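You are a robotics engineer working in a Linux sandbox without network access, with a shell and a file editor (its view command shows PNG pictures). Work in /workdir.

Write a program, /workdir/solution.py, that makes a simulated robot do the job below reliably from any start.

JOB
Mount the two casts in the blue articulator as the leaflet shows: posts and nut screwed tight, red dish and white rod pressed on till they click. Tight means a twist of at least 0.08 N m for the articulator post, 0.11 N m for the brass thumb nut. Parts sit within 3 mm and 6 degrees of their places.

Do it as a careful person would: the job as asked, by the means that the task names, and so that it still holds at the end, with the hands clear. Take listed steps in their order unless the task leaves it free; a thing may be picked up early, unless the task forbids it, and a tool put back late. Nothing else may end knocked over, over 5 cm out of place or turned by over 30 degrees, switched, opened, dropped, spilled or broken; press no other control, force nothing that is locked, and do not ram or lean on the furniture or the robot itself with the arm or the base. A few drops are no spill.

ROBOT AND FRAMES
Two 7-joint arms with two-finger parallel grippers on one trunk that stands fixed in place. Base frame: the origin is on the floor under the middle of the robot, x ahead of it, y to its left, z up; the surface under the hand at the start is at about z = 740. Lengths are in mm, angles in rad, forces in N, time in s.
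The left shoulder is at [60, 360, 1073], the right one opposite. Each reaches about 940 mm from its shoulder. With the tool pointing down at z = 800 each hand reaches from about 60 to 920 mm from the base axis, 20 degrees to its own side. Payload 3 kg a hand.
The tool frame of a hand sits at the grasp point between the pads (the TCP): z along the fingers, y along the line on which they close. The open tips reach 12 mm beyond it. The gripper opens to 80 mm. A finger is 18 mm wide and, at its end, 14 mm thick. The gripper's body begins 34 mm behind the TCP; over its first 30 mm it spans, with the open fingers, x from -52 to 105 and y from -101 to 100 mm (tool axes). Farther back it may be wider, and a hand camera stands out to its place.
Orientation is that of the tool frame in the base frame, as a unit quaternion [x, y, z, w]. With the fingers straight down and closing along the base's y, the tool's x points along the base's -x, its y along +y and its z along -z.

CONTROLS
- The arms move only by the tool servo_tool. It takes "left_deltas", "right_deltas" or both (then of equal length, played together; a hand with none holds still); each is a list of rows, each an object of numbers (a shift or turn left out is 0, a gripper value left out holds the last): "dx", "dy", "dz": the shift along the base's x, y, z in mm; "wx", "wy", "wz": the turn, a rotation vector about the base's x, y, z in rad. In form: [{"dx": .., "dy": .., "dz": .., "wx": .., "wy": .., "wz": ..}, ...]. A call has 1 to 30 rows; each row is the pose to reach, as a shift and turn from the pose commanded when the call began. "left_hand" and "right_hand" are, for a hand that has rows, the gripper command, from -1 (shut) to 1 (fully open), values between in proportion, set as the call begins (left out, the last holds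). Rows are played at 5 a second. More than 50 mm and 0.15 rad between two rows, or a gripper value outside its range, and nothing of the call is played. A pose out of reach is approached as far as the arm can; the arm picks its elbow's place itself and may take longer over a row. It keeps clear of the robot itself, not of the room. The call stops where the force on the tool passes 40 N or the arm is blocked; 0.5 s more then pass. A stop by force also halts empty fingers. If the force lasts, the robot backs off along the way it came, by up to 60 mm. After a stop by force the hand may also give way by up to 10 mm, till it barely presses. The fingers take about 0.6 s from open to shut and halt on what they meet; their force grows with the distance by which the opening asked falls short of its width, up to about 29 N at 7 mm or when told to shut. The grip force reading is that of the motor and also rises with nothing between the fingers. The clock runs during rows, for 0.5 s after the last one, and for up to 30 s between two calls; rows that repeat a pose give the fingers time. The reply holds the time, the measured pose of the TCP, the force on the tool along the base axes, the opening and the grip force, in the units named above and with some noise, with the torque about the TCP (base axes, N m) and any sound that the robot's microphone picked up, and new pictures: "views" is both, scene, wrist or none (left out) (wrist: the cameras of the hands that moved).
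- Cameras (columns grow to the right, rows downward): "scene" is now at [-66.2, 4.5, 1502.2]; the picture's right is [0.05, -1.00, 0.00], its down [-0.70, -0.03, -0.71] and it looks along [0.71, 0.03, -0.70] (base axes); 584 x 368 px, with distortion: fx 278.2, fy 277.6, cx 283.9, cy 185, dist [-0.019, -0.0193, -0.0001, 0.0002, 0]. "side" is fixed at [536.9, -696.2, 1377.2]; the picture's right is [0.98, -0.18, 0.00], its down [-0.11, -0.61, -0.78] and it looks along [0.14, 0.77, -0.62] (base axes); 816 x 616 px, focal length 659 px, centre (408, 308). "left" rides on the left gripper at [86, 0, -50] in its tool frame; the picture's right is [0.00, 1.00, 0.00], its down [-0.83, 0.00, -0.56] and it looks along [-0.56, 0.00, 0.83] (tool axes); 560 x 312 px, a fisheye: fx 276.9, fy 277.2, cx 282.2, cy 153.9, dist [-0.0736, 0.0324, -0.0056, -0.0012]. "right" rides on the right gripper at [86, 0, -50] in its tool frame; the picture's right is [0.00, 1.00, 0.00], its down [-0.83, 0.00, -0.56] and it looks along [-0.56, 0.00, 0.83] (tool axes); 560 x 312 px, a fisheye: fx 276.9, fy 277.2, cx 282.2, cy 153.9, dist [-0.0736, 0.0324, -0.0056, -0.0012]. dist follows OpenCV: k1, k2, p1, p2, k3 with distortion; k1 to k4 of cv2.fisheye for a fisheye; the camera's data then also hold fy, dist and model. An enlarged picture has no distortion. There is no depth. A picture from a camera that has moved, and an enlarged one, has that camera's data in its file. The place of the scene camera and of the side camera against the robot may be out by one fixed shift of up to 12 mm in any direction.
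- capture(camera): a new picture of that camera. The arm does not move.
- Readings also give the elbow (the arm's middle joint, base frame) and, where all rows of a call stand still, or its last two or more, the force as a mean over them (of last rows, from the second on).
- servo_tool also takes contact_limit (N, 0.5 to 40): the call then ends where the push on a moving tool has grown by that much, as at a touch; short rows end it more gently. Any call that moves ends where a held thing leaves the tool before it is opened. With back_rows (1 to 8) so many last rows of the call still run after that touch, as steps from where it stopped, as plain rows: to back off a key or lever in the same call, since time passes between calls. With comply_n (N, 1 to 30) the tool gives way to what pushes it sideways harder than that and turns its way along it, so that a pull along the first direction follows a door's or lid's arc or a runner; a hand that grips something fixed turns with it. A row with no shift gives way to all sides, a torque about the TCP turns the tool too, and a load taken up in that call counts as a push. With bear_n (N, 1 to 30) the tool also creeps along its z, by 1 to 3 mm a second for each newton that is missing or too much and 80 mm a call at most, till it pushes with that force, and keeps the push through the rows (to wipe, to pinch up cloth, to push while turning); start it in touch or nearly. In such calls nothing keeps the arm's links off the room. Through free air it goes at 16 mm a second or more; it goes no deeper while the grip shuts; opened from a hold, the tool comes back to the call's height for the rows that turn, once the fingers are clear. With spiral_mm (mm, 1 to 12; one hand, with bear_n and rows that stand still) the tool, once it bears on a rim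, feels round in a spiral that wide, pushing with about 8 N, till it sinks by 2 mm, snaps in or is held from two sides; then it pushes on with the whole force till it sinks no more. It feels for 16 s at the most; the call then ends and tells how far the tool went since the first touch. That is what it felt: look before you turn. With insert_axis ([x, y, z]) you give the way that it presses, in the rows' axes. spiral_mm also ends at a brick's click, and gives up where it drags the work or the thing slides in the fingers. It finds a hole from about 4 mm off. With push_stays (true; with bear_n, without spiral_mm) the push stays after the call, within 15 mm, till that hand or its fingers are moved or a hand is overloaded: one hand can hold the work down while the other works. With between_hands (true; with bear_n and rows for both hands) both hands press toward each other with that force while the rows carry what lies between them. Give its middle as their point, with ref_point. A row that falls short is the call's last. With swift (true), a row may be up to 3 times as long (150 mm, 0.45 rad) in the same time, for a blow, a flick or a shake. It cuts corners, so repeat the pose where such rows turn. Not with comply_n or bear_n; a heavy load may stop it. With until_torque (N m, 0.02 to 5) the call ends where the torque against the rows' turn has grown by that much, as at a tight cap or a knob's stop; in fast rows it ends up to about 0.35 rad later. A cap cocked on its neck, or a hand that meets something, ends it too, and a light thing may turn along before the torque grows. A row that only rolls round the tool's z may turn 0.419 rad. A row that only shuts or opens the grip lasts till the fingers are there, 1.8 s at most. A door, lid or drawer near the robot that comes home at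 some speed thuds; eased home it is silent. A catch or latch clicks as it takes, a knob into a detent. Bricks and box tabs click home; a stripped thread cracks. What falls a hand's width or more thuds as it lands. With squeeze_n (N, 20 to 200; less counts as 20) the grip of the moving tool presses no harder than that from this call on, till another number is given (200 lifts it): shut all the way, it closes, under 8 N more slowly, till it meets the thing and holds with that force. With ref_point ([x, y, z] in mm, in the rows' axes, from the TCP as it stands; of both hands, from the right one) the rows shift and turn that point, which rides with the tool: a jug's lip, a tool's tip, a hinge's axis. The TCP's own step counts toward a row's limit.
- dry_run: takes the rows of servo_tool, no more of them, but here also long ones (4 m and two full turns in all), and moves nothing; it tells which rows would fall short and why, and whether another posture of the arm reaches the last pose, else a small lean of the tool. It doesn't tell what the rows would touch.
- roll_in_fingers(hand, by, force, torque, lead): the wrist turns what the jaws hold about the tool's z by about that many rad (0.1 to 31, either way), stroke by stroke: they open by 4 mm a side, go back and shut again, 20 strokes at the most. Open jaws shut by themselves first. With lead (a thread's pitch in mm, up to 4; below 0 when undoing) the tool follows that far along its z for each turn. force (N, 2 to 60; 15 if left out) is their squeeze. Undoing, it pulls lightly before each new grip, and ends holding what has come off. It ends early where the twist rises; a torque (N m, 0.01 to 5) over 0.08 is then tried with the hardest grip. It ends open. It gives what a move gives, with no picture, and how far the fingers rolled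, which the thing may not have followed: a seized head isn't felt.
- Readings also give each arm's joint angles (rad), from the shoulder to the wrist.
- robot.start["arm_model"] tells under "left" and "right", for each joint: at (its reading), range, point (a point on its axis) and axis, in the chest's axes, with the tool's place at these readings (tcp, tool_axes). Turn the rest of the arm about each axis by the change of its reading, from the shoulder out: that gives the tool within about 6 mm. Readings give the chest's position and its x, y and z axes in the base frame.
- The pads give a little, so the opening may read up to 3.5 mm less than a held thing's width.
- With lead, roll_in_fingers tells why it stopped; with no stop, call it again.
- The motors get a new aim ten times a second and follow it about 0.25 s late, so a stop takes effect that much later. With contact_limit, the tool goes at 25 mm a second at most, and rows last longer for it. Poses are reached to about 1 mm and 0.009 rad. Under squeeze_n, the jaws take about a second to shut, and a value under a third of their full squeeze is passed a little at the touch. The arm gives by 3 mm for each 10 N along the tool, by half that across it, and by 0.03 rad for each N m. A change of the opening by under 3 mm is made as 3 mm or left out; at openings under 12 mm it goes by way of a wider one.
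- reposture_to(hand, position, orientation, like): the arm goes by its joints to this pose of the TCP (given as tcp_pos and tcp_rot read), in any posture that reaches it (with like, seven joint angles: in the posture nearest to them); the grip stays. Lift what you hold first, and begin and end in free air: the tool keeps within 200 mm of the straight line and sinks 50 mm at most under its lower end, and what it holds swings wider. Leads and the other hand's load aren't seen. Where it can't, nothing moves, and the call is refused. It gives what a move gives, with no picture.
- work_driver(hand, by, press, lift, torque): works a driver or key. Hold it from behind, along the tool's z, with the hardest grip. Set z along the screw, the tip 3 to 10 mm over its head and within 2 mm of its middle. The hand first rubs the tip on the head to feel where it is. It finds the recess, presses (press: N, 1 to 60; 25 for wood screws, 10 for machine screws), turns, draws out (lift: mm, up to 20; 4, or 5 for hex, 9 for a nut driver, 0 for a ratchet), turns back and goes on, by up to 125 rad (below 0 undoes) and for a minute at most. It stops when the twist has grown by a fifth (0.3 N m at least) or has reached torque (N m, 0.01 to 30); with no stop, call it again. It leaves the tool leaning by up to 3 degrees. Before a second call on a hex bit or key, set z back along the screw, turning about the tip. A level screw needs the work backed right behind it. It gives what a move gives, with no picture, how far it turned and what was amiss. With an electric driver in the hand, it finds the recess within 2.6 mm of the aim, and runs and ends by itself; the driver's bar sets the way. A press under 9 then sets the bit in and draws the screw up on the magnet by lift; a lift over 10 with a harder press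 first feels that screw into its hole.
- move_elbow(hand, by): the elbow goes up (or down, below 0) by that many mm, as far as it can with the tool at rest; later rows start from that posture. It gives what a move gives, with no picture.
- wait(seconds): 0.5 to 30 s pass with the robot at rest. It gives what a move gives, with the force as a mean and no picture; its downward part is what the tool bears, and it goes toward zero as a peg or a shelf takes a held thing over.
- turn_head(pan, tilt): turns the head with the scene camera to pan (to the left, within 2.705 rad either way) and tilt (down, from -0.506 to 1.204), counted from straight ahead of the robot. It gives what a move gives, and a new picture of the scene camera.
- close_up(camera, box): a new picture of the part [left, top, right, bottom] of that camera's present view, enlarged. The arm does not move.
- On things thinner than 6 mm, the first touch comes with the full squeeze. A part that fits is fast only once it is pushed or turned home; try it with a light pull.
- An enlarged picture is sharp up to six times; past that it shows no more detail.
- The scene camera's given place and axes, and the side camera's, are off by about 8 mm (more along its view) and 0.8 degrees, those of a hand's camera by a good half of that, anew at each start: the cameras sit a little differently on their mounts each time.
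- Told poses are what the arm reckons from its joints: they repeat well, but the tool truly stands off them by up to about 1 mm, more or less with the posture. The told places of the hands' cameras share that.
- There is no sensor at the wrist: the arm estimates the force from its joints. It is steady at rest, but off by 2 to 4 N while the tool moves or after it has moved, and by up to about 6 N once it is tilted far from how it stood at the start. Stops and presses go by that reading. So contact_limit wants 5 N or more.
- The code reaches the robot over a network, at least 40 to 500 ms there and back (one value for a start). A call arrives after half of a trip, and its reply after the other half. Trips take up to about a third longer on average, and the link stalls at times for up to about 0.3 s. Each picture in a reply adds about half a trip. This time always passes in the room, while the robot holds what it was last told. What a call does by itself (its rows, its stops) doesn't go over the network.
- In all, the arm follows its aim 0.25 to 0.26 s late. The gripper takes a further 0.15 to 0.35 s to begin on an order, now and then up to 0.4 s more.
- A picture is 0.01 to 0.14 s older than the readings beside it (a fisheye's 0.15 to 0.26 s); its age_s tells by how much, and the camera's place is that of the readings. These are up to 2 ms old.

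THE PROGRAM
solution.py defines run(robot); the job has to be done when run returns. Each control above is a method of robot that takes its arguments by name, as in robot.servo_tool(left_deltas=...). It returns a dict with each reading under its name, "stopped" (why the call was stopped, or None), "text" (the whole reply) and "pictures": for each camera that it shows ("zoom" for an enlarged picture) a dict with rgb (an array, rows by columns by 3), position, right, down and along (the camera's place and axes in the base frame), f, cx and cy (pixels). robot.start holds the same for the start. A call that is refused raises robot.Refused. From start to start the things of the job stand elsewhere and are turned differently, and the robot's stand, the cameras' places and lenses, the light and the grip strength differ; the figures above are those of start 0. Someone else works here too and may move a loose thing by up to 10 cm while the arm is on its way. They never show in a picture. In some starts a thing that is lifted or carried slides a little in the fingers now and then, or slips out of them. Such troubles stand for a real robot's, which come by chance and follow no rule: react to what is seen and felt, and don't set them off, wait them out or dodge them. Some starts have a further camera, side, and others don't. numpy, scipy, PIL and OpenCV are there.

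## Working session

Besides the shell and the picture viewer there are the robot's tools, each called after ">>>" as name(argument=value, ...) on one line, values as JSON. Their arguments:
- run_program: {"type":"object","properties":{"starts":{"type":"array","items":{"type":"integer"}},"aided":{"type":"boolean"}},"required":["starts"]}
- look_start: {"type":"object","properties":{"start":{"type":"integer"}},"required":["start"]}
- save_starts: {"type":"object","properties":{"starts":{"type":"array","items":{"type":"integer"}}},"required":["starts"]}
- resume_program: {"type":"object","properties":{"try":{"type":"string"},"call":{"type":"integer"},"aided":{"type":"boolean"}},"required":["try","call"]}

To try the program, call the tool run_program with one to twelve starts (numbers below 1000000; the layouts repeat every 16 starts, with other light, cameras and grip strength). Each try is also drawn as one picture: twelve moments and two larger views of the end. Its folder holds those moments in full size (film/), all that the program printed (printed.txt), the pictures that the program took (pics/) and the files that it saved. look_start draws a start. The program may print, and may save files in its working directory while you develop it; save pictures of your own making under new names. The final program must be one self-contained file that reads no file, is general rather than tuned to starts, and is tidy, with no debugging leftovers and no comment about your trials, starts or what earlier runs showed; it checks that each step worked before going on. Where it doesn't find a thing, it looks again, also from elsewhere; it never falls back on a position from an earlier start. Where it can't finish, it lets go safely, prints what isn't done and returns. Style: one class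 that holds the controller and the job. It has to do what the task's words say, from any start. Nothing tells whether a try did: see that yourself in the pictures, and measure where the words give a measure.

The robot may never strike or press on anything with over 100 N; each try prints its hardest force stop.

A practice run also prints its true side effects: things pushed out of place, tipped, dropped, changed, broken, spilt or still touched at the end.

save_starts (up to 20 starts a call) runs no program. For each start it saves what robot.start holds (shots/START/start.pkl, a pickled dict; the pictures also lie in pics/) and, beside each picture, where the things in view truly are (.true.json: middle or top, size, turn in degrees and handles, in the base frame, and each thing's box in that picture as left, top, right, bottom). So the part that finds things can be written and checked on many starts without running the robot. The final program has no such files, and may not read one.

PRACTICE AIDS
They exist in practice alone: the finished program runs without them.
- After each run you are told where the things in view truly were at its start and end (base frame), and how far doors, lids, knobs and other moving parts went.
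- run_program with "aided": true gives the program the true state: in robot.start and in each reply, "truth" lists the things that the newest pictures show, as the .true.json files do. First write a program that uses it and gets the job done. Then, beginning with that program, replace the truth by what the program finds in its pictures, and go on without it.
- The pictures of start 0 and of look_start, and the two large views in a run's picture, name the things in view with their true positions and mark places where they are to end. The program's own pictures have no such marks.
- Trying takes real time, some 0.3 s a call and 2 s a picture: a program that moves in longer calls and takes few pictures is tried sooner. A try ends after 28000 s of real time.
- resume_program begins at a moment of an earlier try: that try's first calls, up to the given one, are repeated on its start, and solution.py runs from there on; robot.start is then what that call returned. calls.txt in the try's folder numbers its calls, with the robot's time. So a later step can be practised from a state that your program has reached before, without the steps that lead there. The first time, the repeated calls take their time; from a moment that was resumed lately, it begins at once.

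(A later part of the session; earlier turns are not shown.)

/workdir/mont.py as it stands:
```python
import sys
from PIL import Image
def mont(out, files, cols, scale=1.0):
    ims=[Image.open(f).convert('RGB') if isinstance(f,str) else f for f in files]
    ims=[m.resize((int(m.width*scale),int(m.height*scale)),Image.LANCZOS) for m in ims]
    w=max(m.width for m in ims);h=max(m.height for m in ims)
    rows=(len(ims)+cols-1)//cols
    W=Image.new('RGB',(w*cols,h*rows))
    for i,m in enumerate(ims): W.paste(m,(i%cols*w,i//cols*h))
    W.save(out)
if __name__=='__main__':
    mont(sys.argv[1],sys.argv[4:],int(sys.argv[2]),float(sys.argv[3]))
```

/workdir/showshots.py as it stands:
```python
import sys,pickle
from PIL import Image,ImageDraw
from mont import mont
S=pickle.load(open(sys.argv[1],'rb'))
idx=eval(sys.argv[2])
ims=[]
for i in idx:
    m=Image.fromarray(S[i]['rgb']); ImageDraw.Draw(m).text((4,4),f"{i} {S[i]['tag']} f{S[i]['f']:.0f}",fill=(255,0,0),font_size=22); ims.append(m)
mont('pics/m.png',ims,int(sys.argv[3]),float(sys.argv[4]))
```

View /workdir/pics/m.png

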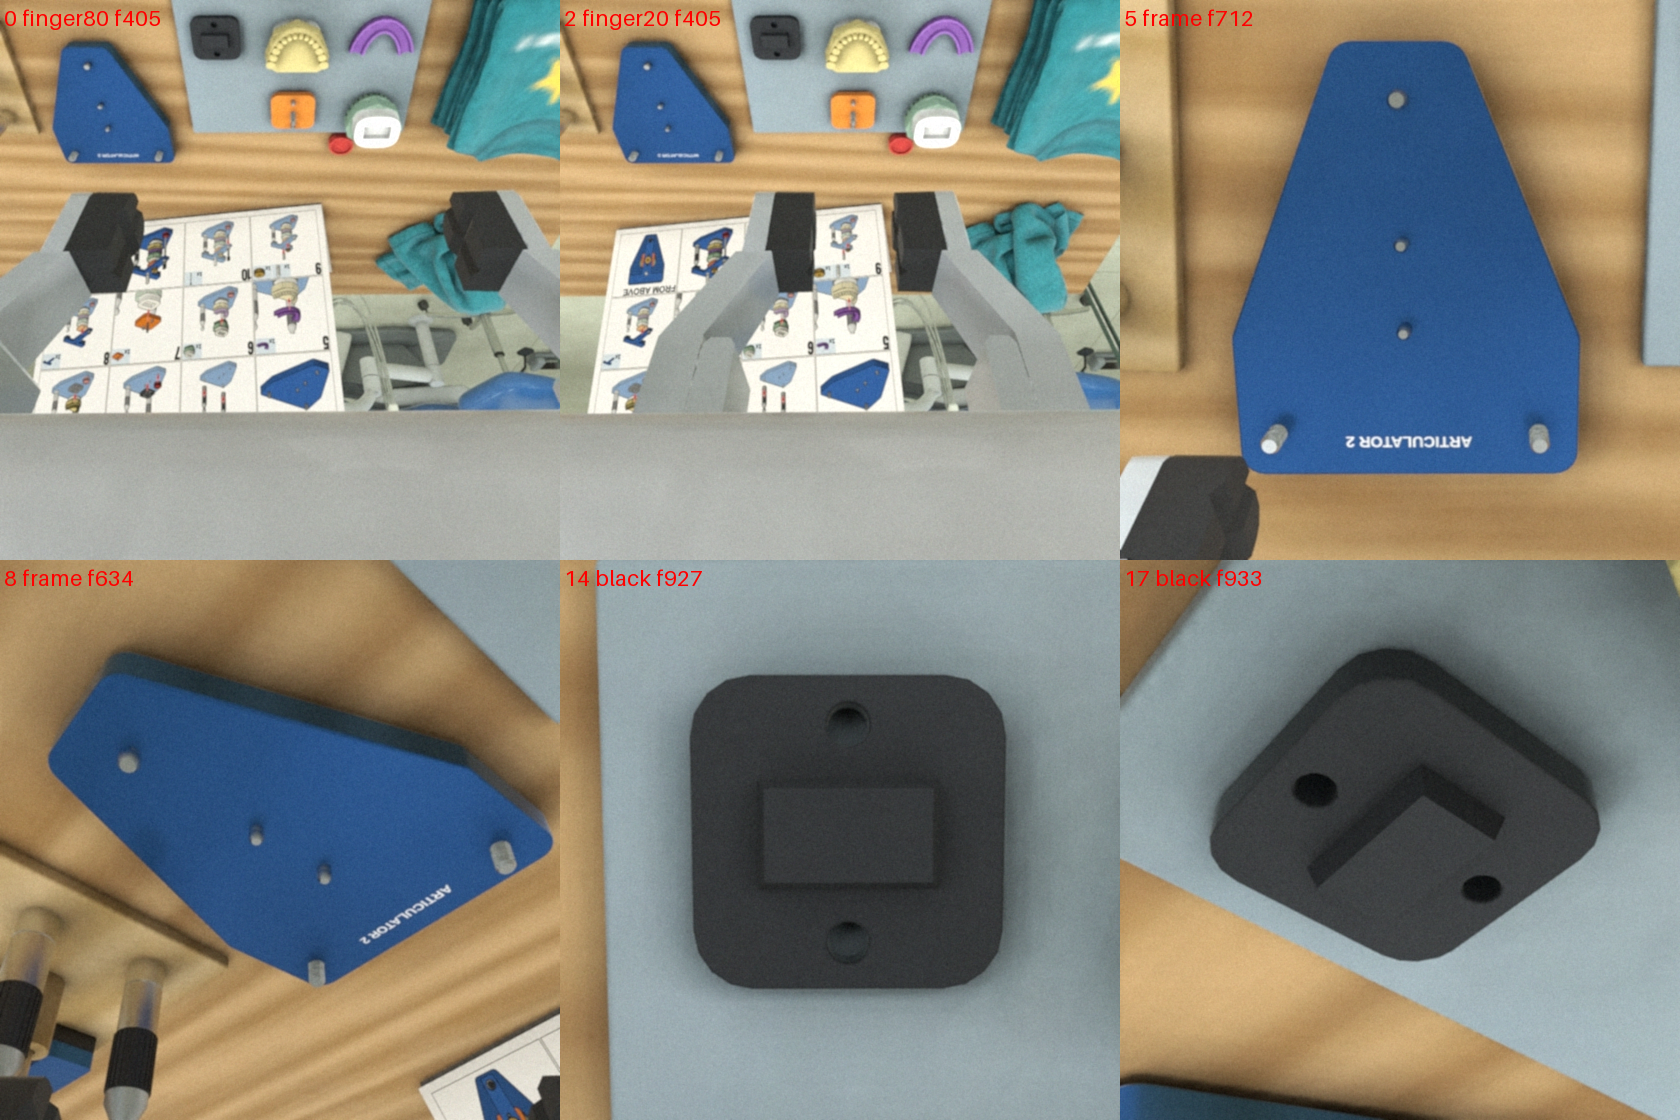

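```bash
cd /workdir; mkdir -p src; cat > src/geo.py <<'EOF'
import cv2
import numpy as np
from scipy.spatial.transform import Rotation

DEG = np.pi / 180
UP = np.array([0.0, 0.0, 1.0])


# ---------------------------------------------------------------- poses

def pose(shift=(0, 0, 0), turn=(0, 0, 0)):
    """A 4 x 4 pose from a shift and a rotation vector or matrix."""
    out = np.eye(4)
    turn = np.asarray(turn, float)
    out[:3, :3] = turn if turn.ndim == 2 else Rotation.from_rotvec(turn).as_matrix()
    out[:3, 3] = shift
    return out


def spin(degrees):
    return pose(turn=(0, 0, degrees * DEG))


def pitch(degrees):
    return pose(turn=(0, degrees * DEG, 0))


def inv(p):
    return pose(-p[:3, :3].T @ p[:3, 3], p[:3, :3].T)


def carry(p, points):
    return np.asarray(points, float) @ p[:3, :3].T + p[:3, 3]


def rotvec(p):
    return Rotation.from_matrix(p[:3, :3]).as_rotvec()


def unit(v):
    return v / np.maximum(np.linalg.norm(v, axis=-1, keepdims=True), 1e-9)


def norm(v):
    return float(np.linalg.norm(v))


def heading(p):
    return np.arctan2(p[1, 0] - p[0, 1], p[0, 0] + p[1, 1]) / DEG


def lean(p):
    return np.arccos(np.clip(p[2, 2], -1, 1)) / DEG


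def wrap(degrees, period=360):
    return (degrees + period / 2) % period - period / 2


def nudge(p, step, about=None):
    """The pose shifted by step[:3] and turned by step[3:] (outer axes) about a point."""
    about = p[:3, 3] if about is None else np.asarray(about, float)
    turn = step[3:] if len(step) > 3 else (0, 0, 0)
    return pose(about + step[:3], turn) @ pose(-about) @ p


def swing(a, b):
    """The shortest rotation vector that takes direction a to direction b."""
    axis = np.cross(a, b)
    return unit(axis) * np.arctan2(norm(axis), np.dot(a, b))


# ---------------------------------------------------------------- shapes

def level(outline, z):
    return np.c_[outline, np.full(len(outline), float(z))]


def prism(outline, low, high):
    return np.array([level(outline, low), level(outline, high)])


def lathe(profile, x=0.0, y=0.0, sides=36):
    """A round solid from (radius, height) pairs, from the bottom up."""
    angle = np.arange(sides) * 2 * np.pi / sides
    ring = np.c_[np.cos(angle), np.sin(angle)]
    return np.array([level(ring * r + (x, y), z) for r, z in profile])


def rounded(corners, radii, steps=5):
    """An anticlockwise polygon with its corners rounded."""
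    corners = np.asarray(corners, float)
    out = []
    for i, r in enumerate(np.broadcast_to(radii, len(corners))):
        here = corners[i]
        if r == 0:
            out.append(here)
            continue
        a, b = unit(corners[i - 1] - here), unit(corners[(i + 1) % len(corners)] - here)
        half = np.arccos(a @ b) / 2
        centre = here + unit(a + b) * r / np.sin(half)
        first = here + a * r / np.tan(half) - centre
        for t in np.arctan2(first[1], first[0]) + np.linspace(0, np.pi - 2 * half, steps):
            out.append(centre + r * np.array([np.cos(t), np.sin(t)]))
    return np.array(out)


def oblong(length, width, radius=0.0, x=0.0, y=0.0):
    half = np.array([(1, -1), (1, 1), (-1, 1), (-1, -1)]) * (length / 2, width / 2)
    return rounded(half + (x, y), radius)


def mirrored(half):
    """A whole outline from its half with y <= 0, listed from the front to the back."""
    half = np.asarray(half, float)
    return np.r_[half, [p * (1, -1) for p in half[::-1] if p[1] != 0]]


def edge_samples(rings, hollow, spacing):
    """Points along the edges of a solid: place, direction and the normals of both faces."""
    after = np.roll(rings, -1, axis=1)
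    side = unit(np.cross(after[1:] - rings[:-1], rings[1:] - after[:-1]))
    cap = np.broadcast_to(UP, (1,) + rings.shape[1:])
    faces = np.r_[-cap, side, cap]
    below, above = faces[:-1].copy(), faces[1:].copy()
    if hollow:
        below[1:], above[:-1], side = -below[1:], -above[:-1], -side
        if hollow == "pit":
            below[0] = UP
    start = np.r_[rings, rings[:-1]].reshape(-1, 3)
    end = np.r_[after, rings[1:]].reshape(-1, 3)
    one = np.r_[below, side].reshape(-1, 3)
    two = np.r_[above, np.roll(side, 1, axis=1)].reshape(-1, 3)
    length = np.linalg.norm(end - start, axis=1)
    count = np.ceil(length / spacing - 0.013).astype(int)
    edge = np.repeat(np.arange(len(count)), count)
    part = (np.arange(len(edge)) - np.repeat(np.cumsum(count) - count, count) + 0.5) / count[edge]
    place = start[edge] + (end - start)[edge] * part[:, None]
    return place, unit(end - start)[edge], one[edge], two[edge], (length / np.maximum(count, 1))[edge]


def build(solids, spacing=1.5, cell=0.5, filled=True):
    """A part's model from (rings, role) pairs: edge samples, and cells that tell what hides them."""
    columns = zip(*(edge_samples(r, role in ("hole", "pit") and role, spacing) for r, role in solids))
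    model = {key: np.concatenate(c) for key, c in zip(("place", "along", "one", "two", "length"), columns)}
    model["solids"] = solids
    corners = np.concatenate([r.reshape(-1, 3) for r, _ in solids])
    model["low"], model["high"] = corners.min(0), corners.max(0)
    if not filled:
        return model
    origin = model["low"] - 2 * cell
    cells = np.zeros(np.ceil((model["high"] - origin) / cell).astype(int)[::-1] + 3, np.uint8)
    for rings, role in solids:
        heights = rings[:, 0, 2]
        for k in range(len(cells)):
            z = origin[2] + k * cell
            if heights[0] - 1e-6 <= z <= heights[-1] + 1e-6:
                i = min(np.searchsorted(heights, z, "right"), len(heights) - 1)
                mix = (z - heights[i - 1]) / max(heights[i] - heights[i - 1], 1e-9)
                ring = (rings[i - 1] * (1 - mix) + rings[i] * mix - origin)[:, :2] / cell
                cv2.fillPoly(cells[k], [np.rint(ring * 16).astype(np.int32)], int(role not in ("hole", "pit")), shift=4)
    model.update(cells=cells, origin=origin, cell=cell)
    return model


def inside(model, points):
    index = np.rint((points - model["origin"]) / model["cell"]).astype(int)[..., ::-1]
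    index = np.clip(index, 0, np.array(model["cells"].shape) - 1)
    return model["cells"][index[..., 0], index[..., 1], index[..., 2]] > 0


def shadowed(model, points, eye):
    """Which points (in the model's axes) the model hides from the eye."""
    ray = unit(eye - points)
    with np.errstate(divide="ignore", invalid="ignore"):
        a, b = (model["low"] - points) / ray, (model["high"] - points) / ray
    enter = np.maximum(np.nanmax(np.minimum(a, b), axis=1), 0.8)
    leave = np.minimum(np.nanmin(np.maximum(a, b), axis=1), np.linalg.norm(eye - points, axis=1))
    hit = leave > enter
    steps = enter[hit, None] + (leave - enter)[hit, None] * np.linspace(0, 1, 40) ** 1.5
    hit[hit] = inside(model, points[hit, None] + ray[hit, None] * steps[..., None]).any(axis=1)
    return hit


def visible_edges(model, eye, others=()):
    """Indices of the edge samples that an eye (in the model's axes) sees, and which are outlines."""
    ray = unit(eye - model["place"])
    a, b = (model["one"] * ray).sum(1), (model["two"] * ray).sum(1)
    outline = a * b < 0
    crease = (a > 0.08) & (b > 0.08) & ((model["one"] * model["two"]).sum(1) < 0.8)
    index = np.flatnonzero(outline | crease)
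    lifted = model["place"][index] + unit(model["one"] + model["two"])[index] * 1.0
    seen = ~(inside(model, lifted) | shadowed(model, lifted, eye))
    for other, into in others:
        seen[seen] = ~shadowed(other, carry(into, lifted[seen]), carry(into, eye))
    return index[seen], outline[index[seen]]
EOF
cat > measure.py <<'EOF'
import sys,pickle
sys.path.insert(0,'/workdir/src')
from geo import *
from PIL import Image,ImageDraw
from mont import mont
A=34.2*DEG
CAM=pose((86.1,0,-50.4),np.array([[0,1,0],[-np.cos(A),0,-np.sin(A)],[-np.sin(A),0,np.cos(A)]]).T)
def told(s):
    M=np.c_[s['right'],s['down'],s['along']]; u,_,v=np.linalg.svd(M); return pose(s['position'],u@v)
def proj(s,C,X):
    x=carry(inv(C),X); return x[...,:2]/x[...,2:]*s['f']+(s['cx']-OFF,s['cy']-OFF),x
OFF=0.5
def prep(s):
    if 'img' not in s: s['img']=cv2.GaussianBlur(np.sqrt(s['rgb'].astype(np.float32)*255+400),(0,0),0.9)
    return s['img']
def match(s,C,T,m,R,others=()):
    eye=carry(inv(T),C[:3,3]); idx,outl=visible_edges(m,eye,others)
    X=carry(T,m['place'][idx]); u,x=proj(s,C,X); u2,_=proj(s,C,X+m['along'][idx]@T[:3,:3].T*.1)
    ln=np.linalg.norm(u2-u,axis=1)*10*m['length'][idx]
    t=unit(u2-u); n=np.c_[-t[:,1],t[:,0]]
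    ok=(u>R+3).all(1)&(u<557-R).all(1)&(ln>0.7)
    idx,u,x,t,n,X,ln=idx[ok],u[ok],x[ok],t[ok],n[ok],X[ok],ln[ok]
    if len(idx)==0: return None
    o=np.arange(-R-2,R+3); img=prep(s); pr=0
    for k in(-1.5,0,1.5):
        q=(u[:,None]+n[:,None]*o[None,:,None]+t[:,None]*k).astype(np.float32)
        pr=pr+cv2.remap(img,q[...,0],q[...,1],cv2.INTER_LINEAR)/3
    g=np.linalg.norm(pr[:,2:]-pr[:,:-2],axis=2)/2
    c=g[:,1:-1]; pk=(c>=g[:,:-2])&(c>=g[:,2:])
    sc=np.sqrt(c)*pk*np.exp(-.5*(o[2:-2]/(R*.7))**2)
    j=sc.argmax(1); r=np.arange(len(j)); a,b,c_=g[r,j],g[r,j+1],g[r,j+2]
    d=o[2:-2][j]+np.clip(.5*(a-c_)/np.minimum(a-2*b+c_,-1e-6),-.5,.5)
    w=np.clip((b-2.0)/6,0,1)*(sc.max(1)>0)*np.minimum(ln/5,1)
    G=np.c_[n*s['f']/x[:,2:],-(n*x[:,:2]).sum(1)*s['f']/x[:,2]**2]
    return dict(idx=idx,d=d,w=w,G=G,x=x,X=X,u=u,n=n)
def fit(shots,fn,par,free,T,E,freeE=False,dof=(0,1,2,3,4,5),ranges=(14,10,7,5,4,3,3,3),pershot=0.0,verbose=True,cell=.5,spacing=1.5,Ts=None):
    par=dict(par); D=[np.eye(4) for s in shots]
    for R in ranges:
        m=build(fn(**par),spacing,cell); dm=[]
        for k in free:
            for h in(1e-3,-1e-3):
                m2=build(fn(**{**par,k:par[k]+h}),spacing,filled=False)
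                if m2['place'].shape==m['place'].shape: dm.append((m2['place']-m['place'])/h);break
            else: dm.append(m['place']*0)
        J=[];d=[];w=[];N=len(shots)
        for i,s in enumerate(shots):
            C=D[i]@told(s)@E; Ti=T if Ts is None else Ts[i]@T
            q=match(s,C,Ti,m,R)
            if q is None: continue
            Gw=q['G']@C[:3,:3].T; Gt=Gw if Ts is None else Gw@Ts[i][:3,:3]
            Xt=q['X'] if Ts is None else carry(inv(Ts[i]),q['X'])
            ps=np.zeros((len(Gw),3*N)); ps[:,3*i:3*i+3]=-Gw
            J.append(np.c_[Gt,np.cross(Xt-T[:3,3],Gt),-q['G'],-np.cross(q['x'],q['G']),ps,np.array([((Gw@Ti[:3,:3])*a[q['idx']]).sum(1) for a in dm]).reshape(len(dm),len(Gw)).T]);d.append(q['d']);w.append(q['w'])
        J=np.concatenate(J);d=np.concatenate(d);w=np.concatenate(w)
        pri=np.r_[[1e-4 if i in dof else 1e12 for i in range(6)],[1e-3 if freeE else 1e12]*6,[20/pershot**2 if pershot else 1e12]*(3*N),[3.]*len(free)]
        x0=np.zeros(len(pri)); x0[12:12+3*N]=np.concatenate([a[:3,3] for a in D])
        z=np.zeros(J.shape[1])
        for sc in np.geomspace(R/1.5,max(.6,R/8),8):
            r=d-J@z; ww=w/(1+(r/sc)**2)**2
            z=np.linalg.solve(J.T@(J*ww[:,None])+np.diag(pri),J.T@(ww*d)-pri*x0)
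        T=nudge(T,z[:6]);E=E@pose(z[6:9],z[9:12])
        D=[pose(z[12+3*i:15+3*i])@D[i] for i in range(N)]
        for k,v in zip(free,z[12+3*N:]): par[k]=par[k]+v
    if verbose:
        print('n',len(r),'med|r|',np.round(np.median(np.abs(r[w>.3])),2),'T',T[:3,3].round(2),(rotvec(T)/DEG).round(2),'E',E[:3,3].round(2),(rotvec(E)/DEG).round(2))
        if pershot: print('pershot',np.array([a[:3,3] for a in D]).round(2).tolist())
        print({k:round(float(v),2) for k,v in par.items()})
    return T,E,par,D
def draw(s,C,T,m,scale=1):
    im=cv2.resize(s['rgb'],None,fx=scale,fy=scale,interpolation=cv2.INTER_CUBIC); idx,o=visible_edges(m,carry(inv(T),C[:3,3]))
    u,_=proj(s,C,carry(T,m['place'][idx]))
    for p,k in zip(u,o): cv2.circle(im,tuple(np.rint(((p+.5)*scale-.5)*16).astype(int)),12,(255,0,255) if k else (0,255,0),-1,cv2.LINE_AA,4)
    return Image.fromarray(im)
def show(shots,T,E,m,D=None,cols=3,scale=1,Ts=None):
    mont('/workdir/pics/m.png',[draw(s,(D[i] if D else np.eye(4))@told(s)@E,T if Ts is None else Ts[i]@T,m) for i,s in enumerate(shots)],cols,scale)
def ortho(s,C,T,z,half,res=8,plane='xy',grid=5):
    a=(np.arange(int(2*half*res))+.5)/res-half; U,V=np.meshgrid(a,-a)
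    P={'xy':np.stack([U,V,U*0+z],-1),'xz':np.stack([U,U*0+z,V+half-5],-1),'yz':np.stack([U*0+z,U,V+half-5],-1)}[plane]
    u,_=proj(s,C,carry(T,P)); u=u.astype(np.float32)
    im=Image.fromarray(cv2.remap(s['rgb'],u[...,0],u[...,1],cv2.INTER_CUBIC)); dr=ImageDraw.Draw(im,'RGBA')
    for g in range(-int(half//grid)*grid,int(half)+1,grid):
        p=(g+half)*res; col=(255,0,0,110) if g%10==0 else (0,0,0,50)
        dr.line([p,0,p,im.height],fill=col); 
        if g%10==0: dr.text((p+2,0),str(g),fill=(255,0,0),font_size=14)
    for g in range(-200,200,grid):
        p=(half-g)*res if plane=='xy' else (2*half-5-g)*res; col=(255,0,0,110) if g%10==0 else (0,0,0,50)
        dr.line([0,p,im.width,p],fill=col)
        if g%10==0: dr.text((0,p),str(g),fill=(255,0,0),font_size=14)
    return im
def load(run,tag=None):
    S=pickle.load(open(f'/workdir/runs/{run}/shots.pkl','rb')); return [s for s in S if tag is None or s['tag']==tag]
EOF
cat > t1.py <<'EOF'
from measure import *
S=load('005_start6','frame')
def pin(x,y,r,z0,h,c=1.0): return lathe([(r,z0),(r,h-c),(r-c*.8,h)],x,y,24)
def frame(xf=-90,xb=90,yf=27,xs=35,ys=72,yb=69,rf=10,rb=10,h=16,px=-66,p1=-4,p2=32,sx=74,sy=55,rp=3.5,rq=3,rs=4,hp=24,hq=23,hs=30):
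    o=rounded(mirrored([(xf,-yf),(xs,-ys),(xb,-yb)]),[rf,0,rb,rb,0,rf])
    return [(prism(o,0,h),'body'),(pin(px,0,rp,h,hp),'pin'),(pin(p1,0,rq,h,hq),'pin'),(pin(p2,0,rq,h,hq),'pin'),(pin(sx,sy,rs,h,hs),'pin'),(pin(sx,-sy,rs,h,hs),'pin')]
import inspect
def defaults(f): return {k:v.default for k,v in inspect.signature(f).parameters.items()}
if __name__=='__main__':
    p=defaults(frame); T=pose((750,80,740)); E=np.eye(4)
    T,E,p,D=fit(S,frame,p,[],T,E,True,ranges=(25,20,14,10,7),cell=1)
    T,E,p,D=fit(S,frame,p,[k for k in p if k!='xf'],T,E,True,cell=1)
    T,E,p,D=fit(S,frame,p,[k for k in p if k!='xf'],T,E,True,ranges=(4,3,3,3),pershot=.3,cell=1)
    pickle.dump(E,open('E6.pkl','wb'))
    show([S[i] for i in(0,2,3,4,7,8)],T,E,build(frame(**p),cell=1),[D[i] for i in(0,2,3,4,7,8)])
EOF
time python3 t1.py
```

```text
n 6547 med|r| 1.98 T [749.62  79.37 741.87] [-0.58  0.92 -0.5 ] E [-3.49  3.38 -6.92] [0.39 0.39 0.14]
{'xf': -90.0, 'xb': 90.0, 'yf': 27.0, 'xs': 35.0, 'ys': 72.0, 'yb': 69.0, 'rf': 10.0, 'rb': 10.0, 'h': 16.0, 'px': -66.0, 'p1': -4.0, 'p2': 32.0, 'sx': 74.0, 'sy': 55.0, 'rp': 3.5, 'rq': 3.0, 'rs': 4.0, 'hp': 24.0, 'hq': 23.0, 'hs': 30.0}
n 6060 med|r| 0.33 T [749.89  79.35 743.81] [ 0.    0.19 -0.24] E [-1.8   0.11 -4.02] [-0.15  0.02  0.39]
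{'xf': -90.0, 'xb': 88.62, 'yf': 23.55, 'xs': 27.53, 'ys': 71.3, 'yb': 71.35, 'rf': 9.48, 'rb': 9.7, 'h': 12.96, 'px': -68.35, 'p1': -8.69, 'p2': 27.55, 'sx': 69.01, 'sy': 54.7, 'rp': 2.93, 'rq': 1.6, 'rs': 3.97, 'hp': 20.84, 'hq': 18.91, 'hs': 25.75}
n 5925 med|r| 0.21 T [749.63  79.37 743.44] [-0.05  0.12 -0.16] E [-2.4   0.4  -4.73] [-0.07  0.15  0.29]
pershot [[-0.04, -0.04, -0.02], [0.06, 0.11, 0.06], [0.15, -0.16, 0.15], [0.05, 0.31, -0.21], [-0.07, -0.01, -0.11], [-0.06, -0.15, 0.09], [-0.0, 0.01, 0.04], [-0.08, -0.0, -0.03], [-0.01, -0.07, 0.03]]
{'xf': -90.0, 'xb': 89.11, 'yf': 23.7, 'xs': 27.84, 'ys': 71.52, 'yb': 71.58, 'rf': 9.72, 'rb': 9.68, 'h': 13.07, 'px': -68.27, 'p1': -8.28, 'p2': 28.02, 'sx': 69.49, 'sy': 54.87, 'rp': 2.92, 'rq': 1.82, 'rs': 4.04, 'hp': 21.02, 'hq': 18.98, 'hs': 25.84}
real	0m2.587s
user	0m3.653s
sys	0m0.176s
```

View /workdir/pics/m.png

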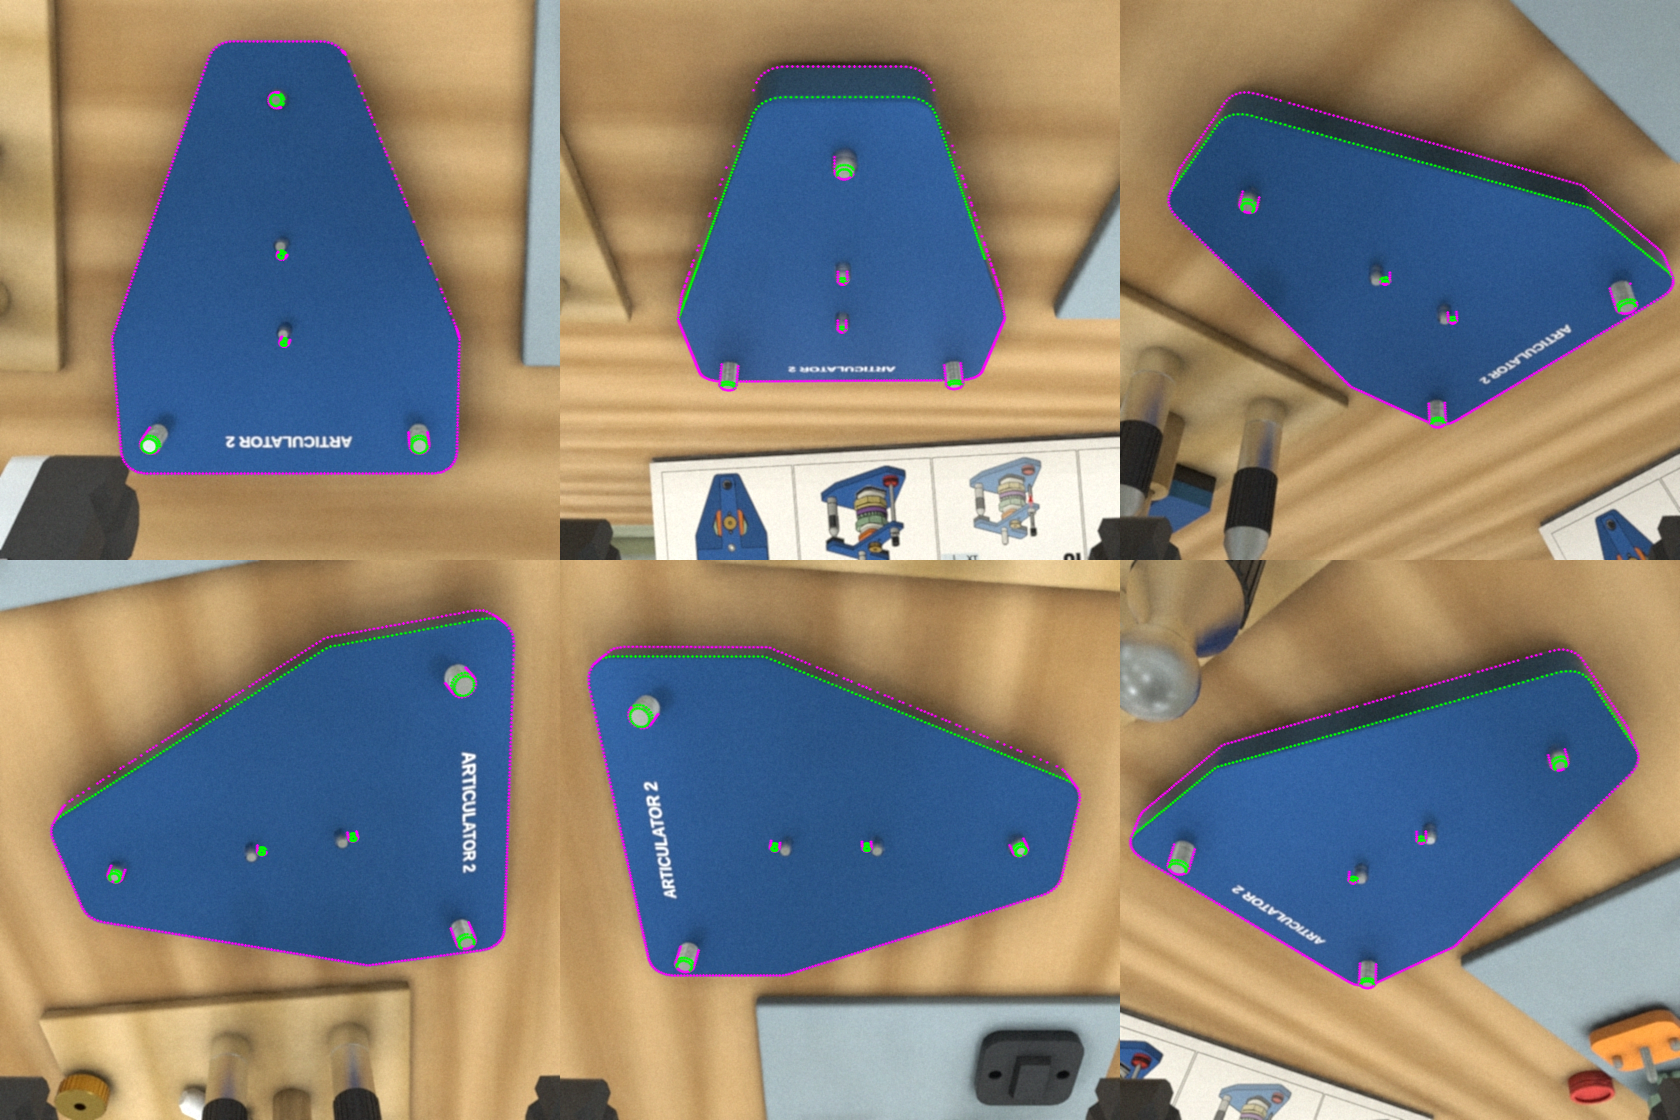

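```bash
cd /workdir; cat > t2.py <<'EOF'
from measure import *
import inspect
def defaults(f): return {k:v.default for k,v in inspect.signature(f).parameters.items()}
def pin(x,y,r,z0,h,c=1.0): return lathe([(r,z0),(r,h-c),(r-c*.8,h)],x,y,24)
def frame(xf=-90,xb=90,yf=24,xs=28,ys=72,rf=10,rb=10,z0=3,h=16,px=-68,p1=-12,p2=24,sx=70,sy=55,rp=3,rq=2.5,rs=4,hp=24,hq=22,hs=30):
    o=rounded(mirrored([(xf,-yf),(xs,-ys),(xb,-ys)]),[rf,0,rb,rb,0,rf])
    return [(prism(o,z0,h),'body'),(pin(px,0,rp,h,hp),'pin'),(pin(p1,0,rq,h,hq),'pin'),(pin(p2,0,rq,h,hq),'pin'),(pin(sx,sy,rs,h,hs),'pin'),(pin(sx,-sy,rs,h,hs),'pin')]
def black(a=52,r=10,h=8,H=13,kx=18,ky=30,kx2=16,ky2=28,hx=18,hr=3.5):
    return [(prism(oblong(a,a,r),0,h),'body'),(np.array([level(oblong(kx,ky),h),level(oblong(kx2,ky2),H)]),'body'),
            (lathe([(hr,0),(hr,h)],hx,0,24),'hole'),(lathe([(hr,0),(hr,h)],-hx,0,24),'hole')]
if __name__=='__main__':
    S=load('005_start6','frame')
    p=defaults(frame); T=pose((750,80,740)); E=pickle.load(open('E6.pkl','rb'))
    for OFFv in (0.0,0.5):
        import measure; measure.OFF=OFFv
        T,E,p,D=fit(S,frame,p,[k for k in p if k not in('xf','xb','ys','h')],T,E,True,ranges=(5,4,3,3,3))
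        T,E,p,D=fit(S,frame,p,[k for k in p if k not in('xf','xb','ys','h')],T,E,True,ranges=(3,3,3,3),pershot=.3)
    pickle.dump(E,open('E6.pkl','wb'))
    S=load('005_start6','black'); p=defaults(black); T=pose((652,223,748))
    T,_,p,D=fit(S,black,p,[],T,E)
    T,_,p,D=fit(S,black,p,list(p),T,E,pershot=.5,ranges=(7,5,4,3,3,3))
    show(S[:6],T,E,build(black(**p)),D[:6],scale=.8)
EOF
time python3 t2.py; cp pics/m.png pics/m1.png;  python3 showshots.py runs/005_start6/shots.pkl "[23,25,27,32,35,41,44,45,61]" 3 .9
```

```text
n 6835 med|r| 0.37 T [749.22  79.31 740.5 ] [-0.07  0.21 -0.16] E [-2.11  0.29 -6.  ] [-0.14  0.13  0.32]
{'xf': -90.0, 'xb': 90.0, 'yf': 23.83, 'xs': 28.55, 'ys': 72.0, 'rf': 9.36, 'rb': 9.88, 'z0': 3.04, 'h': 16.0, 'px': -68.28, 'p1': -12.18, 'p2': 24.01, 'sx': 70.28, 'sy': 55.15, 'rp': 2.94, 'rq': 2.56, 'rs': 4.02, 'hp': 23.96, 'hq': 23.81, 'hs': 28.85}
n 6814 med|r| 0.24 T [749.16  79.35 740.22] [-0.06  0.08 -0.1 ] E [-2.53  0.2  -5.88] [-0.14  0.23  0.24]
pershot [[-0.11, 0.04, -0.03], [0.1, 0.1, 0.07], [0.14, -0.16, 0.14], [0.04, 0.32, -0.21], [-0.07, -0.04, -0.11], [-0.04, -0.18, 0.09], [0.03, 0.0, 0.06], [-0.07, 0.01, -0.03], [-0.01, -0.1, 0.02]]
{'xf': -90.0, 'xb': 90.0, 'yf': 23.81, 'xs': 28.7, 'ys': 72.0, 'rf': 9.74, 'rb': 9.8, 'z0': 2.89, 'h': 16.0, 'px': -68.16, 'p1': -11.99, 'p2': 24.08, 'sx': 70.36, 'sy': 55.16, 'rp': 2.95, 'rq': 2.71, 'rs': 4.06, 'hp': 24.02, 'hq': 23.78, 'hs': 28.76}
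n 6834 med|r| 0.37 T [749.23  79.31 740.51] [-0.06  0.21 -0.14] E [-2.19  0.26 -5.98] [-0.11  0.11  0.3 ]
{'xf': -90.0, 'xb': 90.0, 'yf': 23.83, 'xs': 28.54, 'ys': 72.0, 'rf': 9.3, 'rb': 9.86, 'z0': 3.03, 'h': 16.0, 'px': -68.29, 'p1': -12.18, 'p2': 23.99, 'sx': 70.27, 'sy': 55.15, 'rp': 2.94, 'rq': 2.57, 'rs': 4.02, 'hp': 23.96, 'hq': 23.83, 'hs': 28.86}
n 6828 med|r| 0.24 T [749.16  79.35 740.23] [-0.06  0.08 -0.08] E [-2.6   0.19 -5.86] [-0.1   0.2   0.22]
pershot [[-0.11, 0.03, -0.02], [0.1, 0.1, 0.07], [0.14, -0.16, 0.14], [0.04, 0.32, -0.21], [-0.07, -0.04, -0.11], [-0.04, -0.17, 0.1], [0.03, -0.0, 0.06], [-0.08, 0.02, -0.03], [-0.01, -0.1, 0.02]]
{'xf': -90.0, 'xb': 90.0, 'yf': 23.81, 'xs': 28.72, 'ys': 72.0, 'rf': 9.73, 'rb': 9.79, 'z0': 2.88, 'h': 16.0, 'px': -68.15, 'p1': -11.97, 'p2': 24.09, 'sx': 70.36, 'sy': 55.16, 'rp': 2.95, 'rq': 2.7, 'rs': 4.06, 'hp': 24.02, 'hq': 23.8, 'hs': 28.76}
n 2840 med|r| 1.02 T [651.24 222.26 747.07] [0.22 0.82 0.02] E [-2.6   0.19 -5.86] [-0.1   0.2   0.22]
{'a': 52.0, 'r': 10.0, 'h': 8.0, 'H': 13.0, 'kx': 18.0, 'ky': 30.0, 'kx2': 16.0, 'ky2': 28.0, 'hx': 18.0, 'hr': 3.5}
n 2823 med|r| 0.25 T [651.26 222.26 747.51] [-0.04  0.17 -0.1 ] E [-2.6   0.19 -5.86] [-0.1   0.2   0.22]
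pershot [[0.06, 0.11, -0.28], [0.03, -0.11, 0.09], [0.13, -0.3, 0.12], [-0.23, 0.28, -0.17], [-0.2, 0.08, -0.2], [-0.11, -0.09, -0.07], [0.17, 0.06, 0.07], [0.01, 0.09, 0.15], [0.14, -0.12, 0.3]]
{'a': 52.1, 'r': 9.95, 'h': 7.45, 'H': 12.77, 'kx': 18.25, 'ky': 30.25, 'kx2': 15.17, 'ky2': 27.28, 'hx': 18.16, 'hr': 3.53}
real	0m2.402s
user	0m3.888s
sys	0m0.140s
```

View /workdir/pics/m.png

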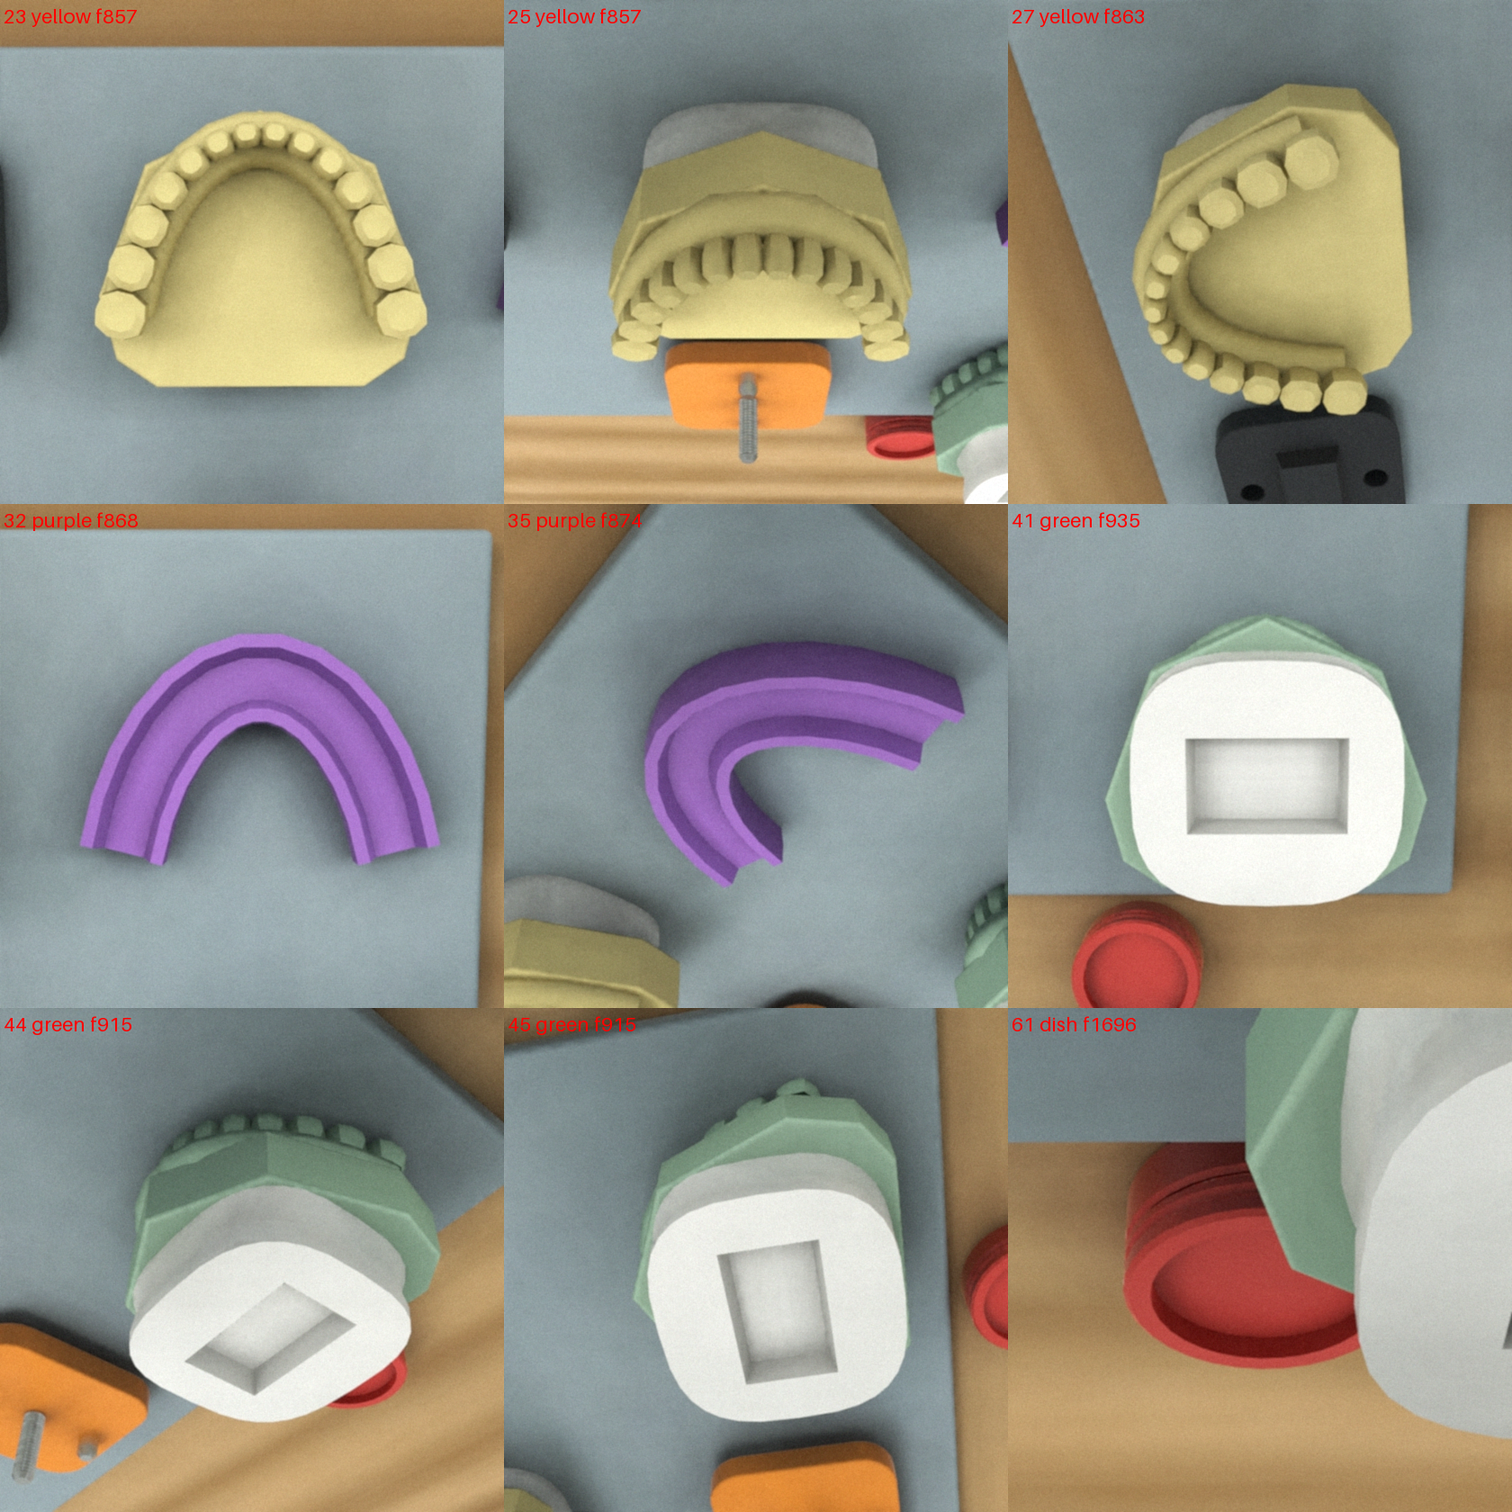

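```bash
cd /workdir; cat > t3.py <<'EOF'
from measure import *
E=pickle.load(open('E6.pkl','rb'))
S=load('005_start6'); o=np.array([-.75,-.7,-.2])
Ty=pose(o+(650,310,748));Tg=pose(o+(750,403,748));Tp=pose(o+(650,403,748))
f=lambda i,T,z,**k: ortho(S[i],told(S[i])@E,T,z,40,7,**k)
mont('pics/m.png',[f(23,Ty,43),f(23,Ty,29),f(32,Tp,10),f(41,Tg,43),f(41,Tg,29),f(25,Ty,-24,plane='yz')],3,1)
EOF
python3 t3.py
```

```text
(no output)
```

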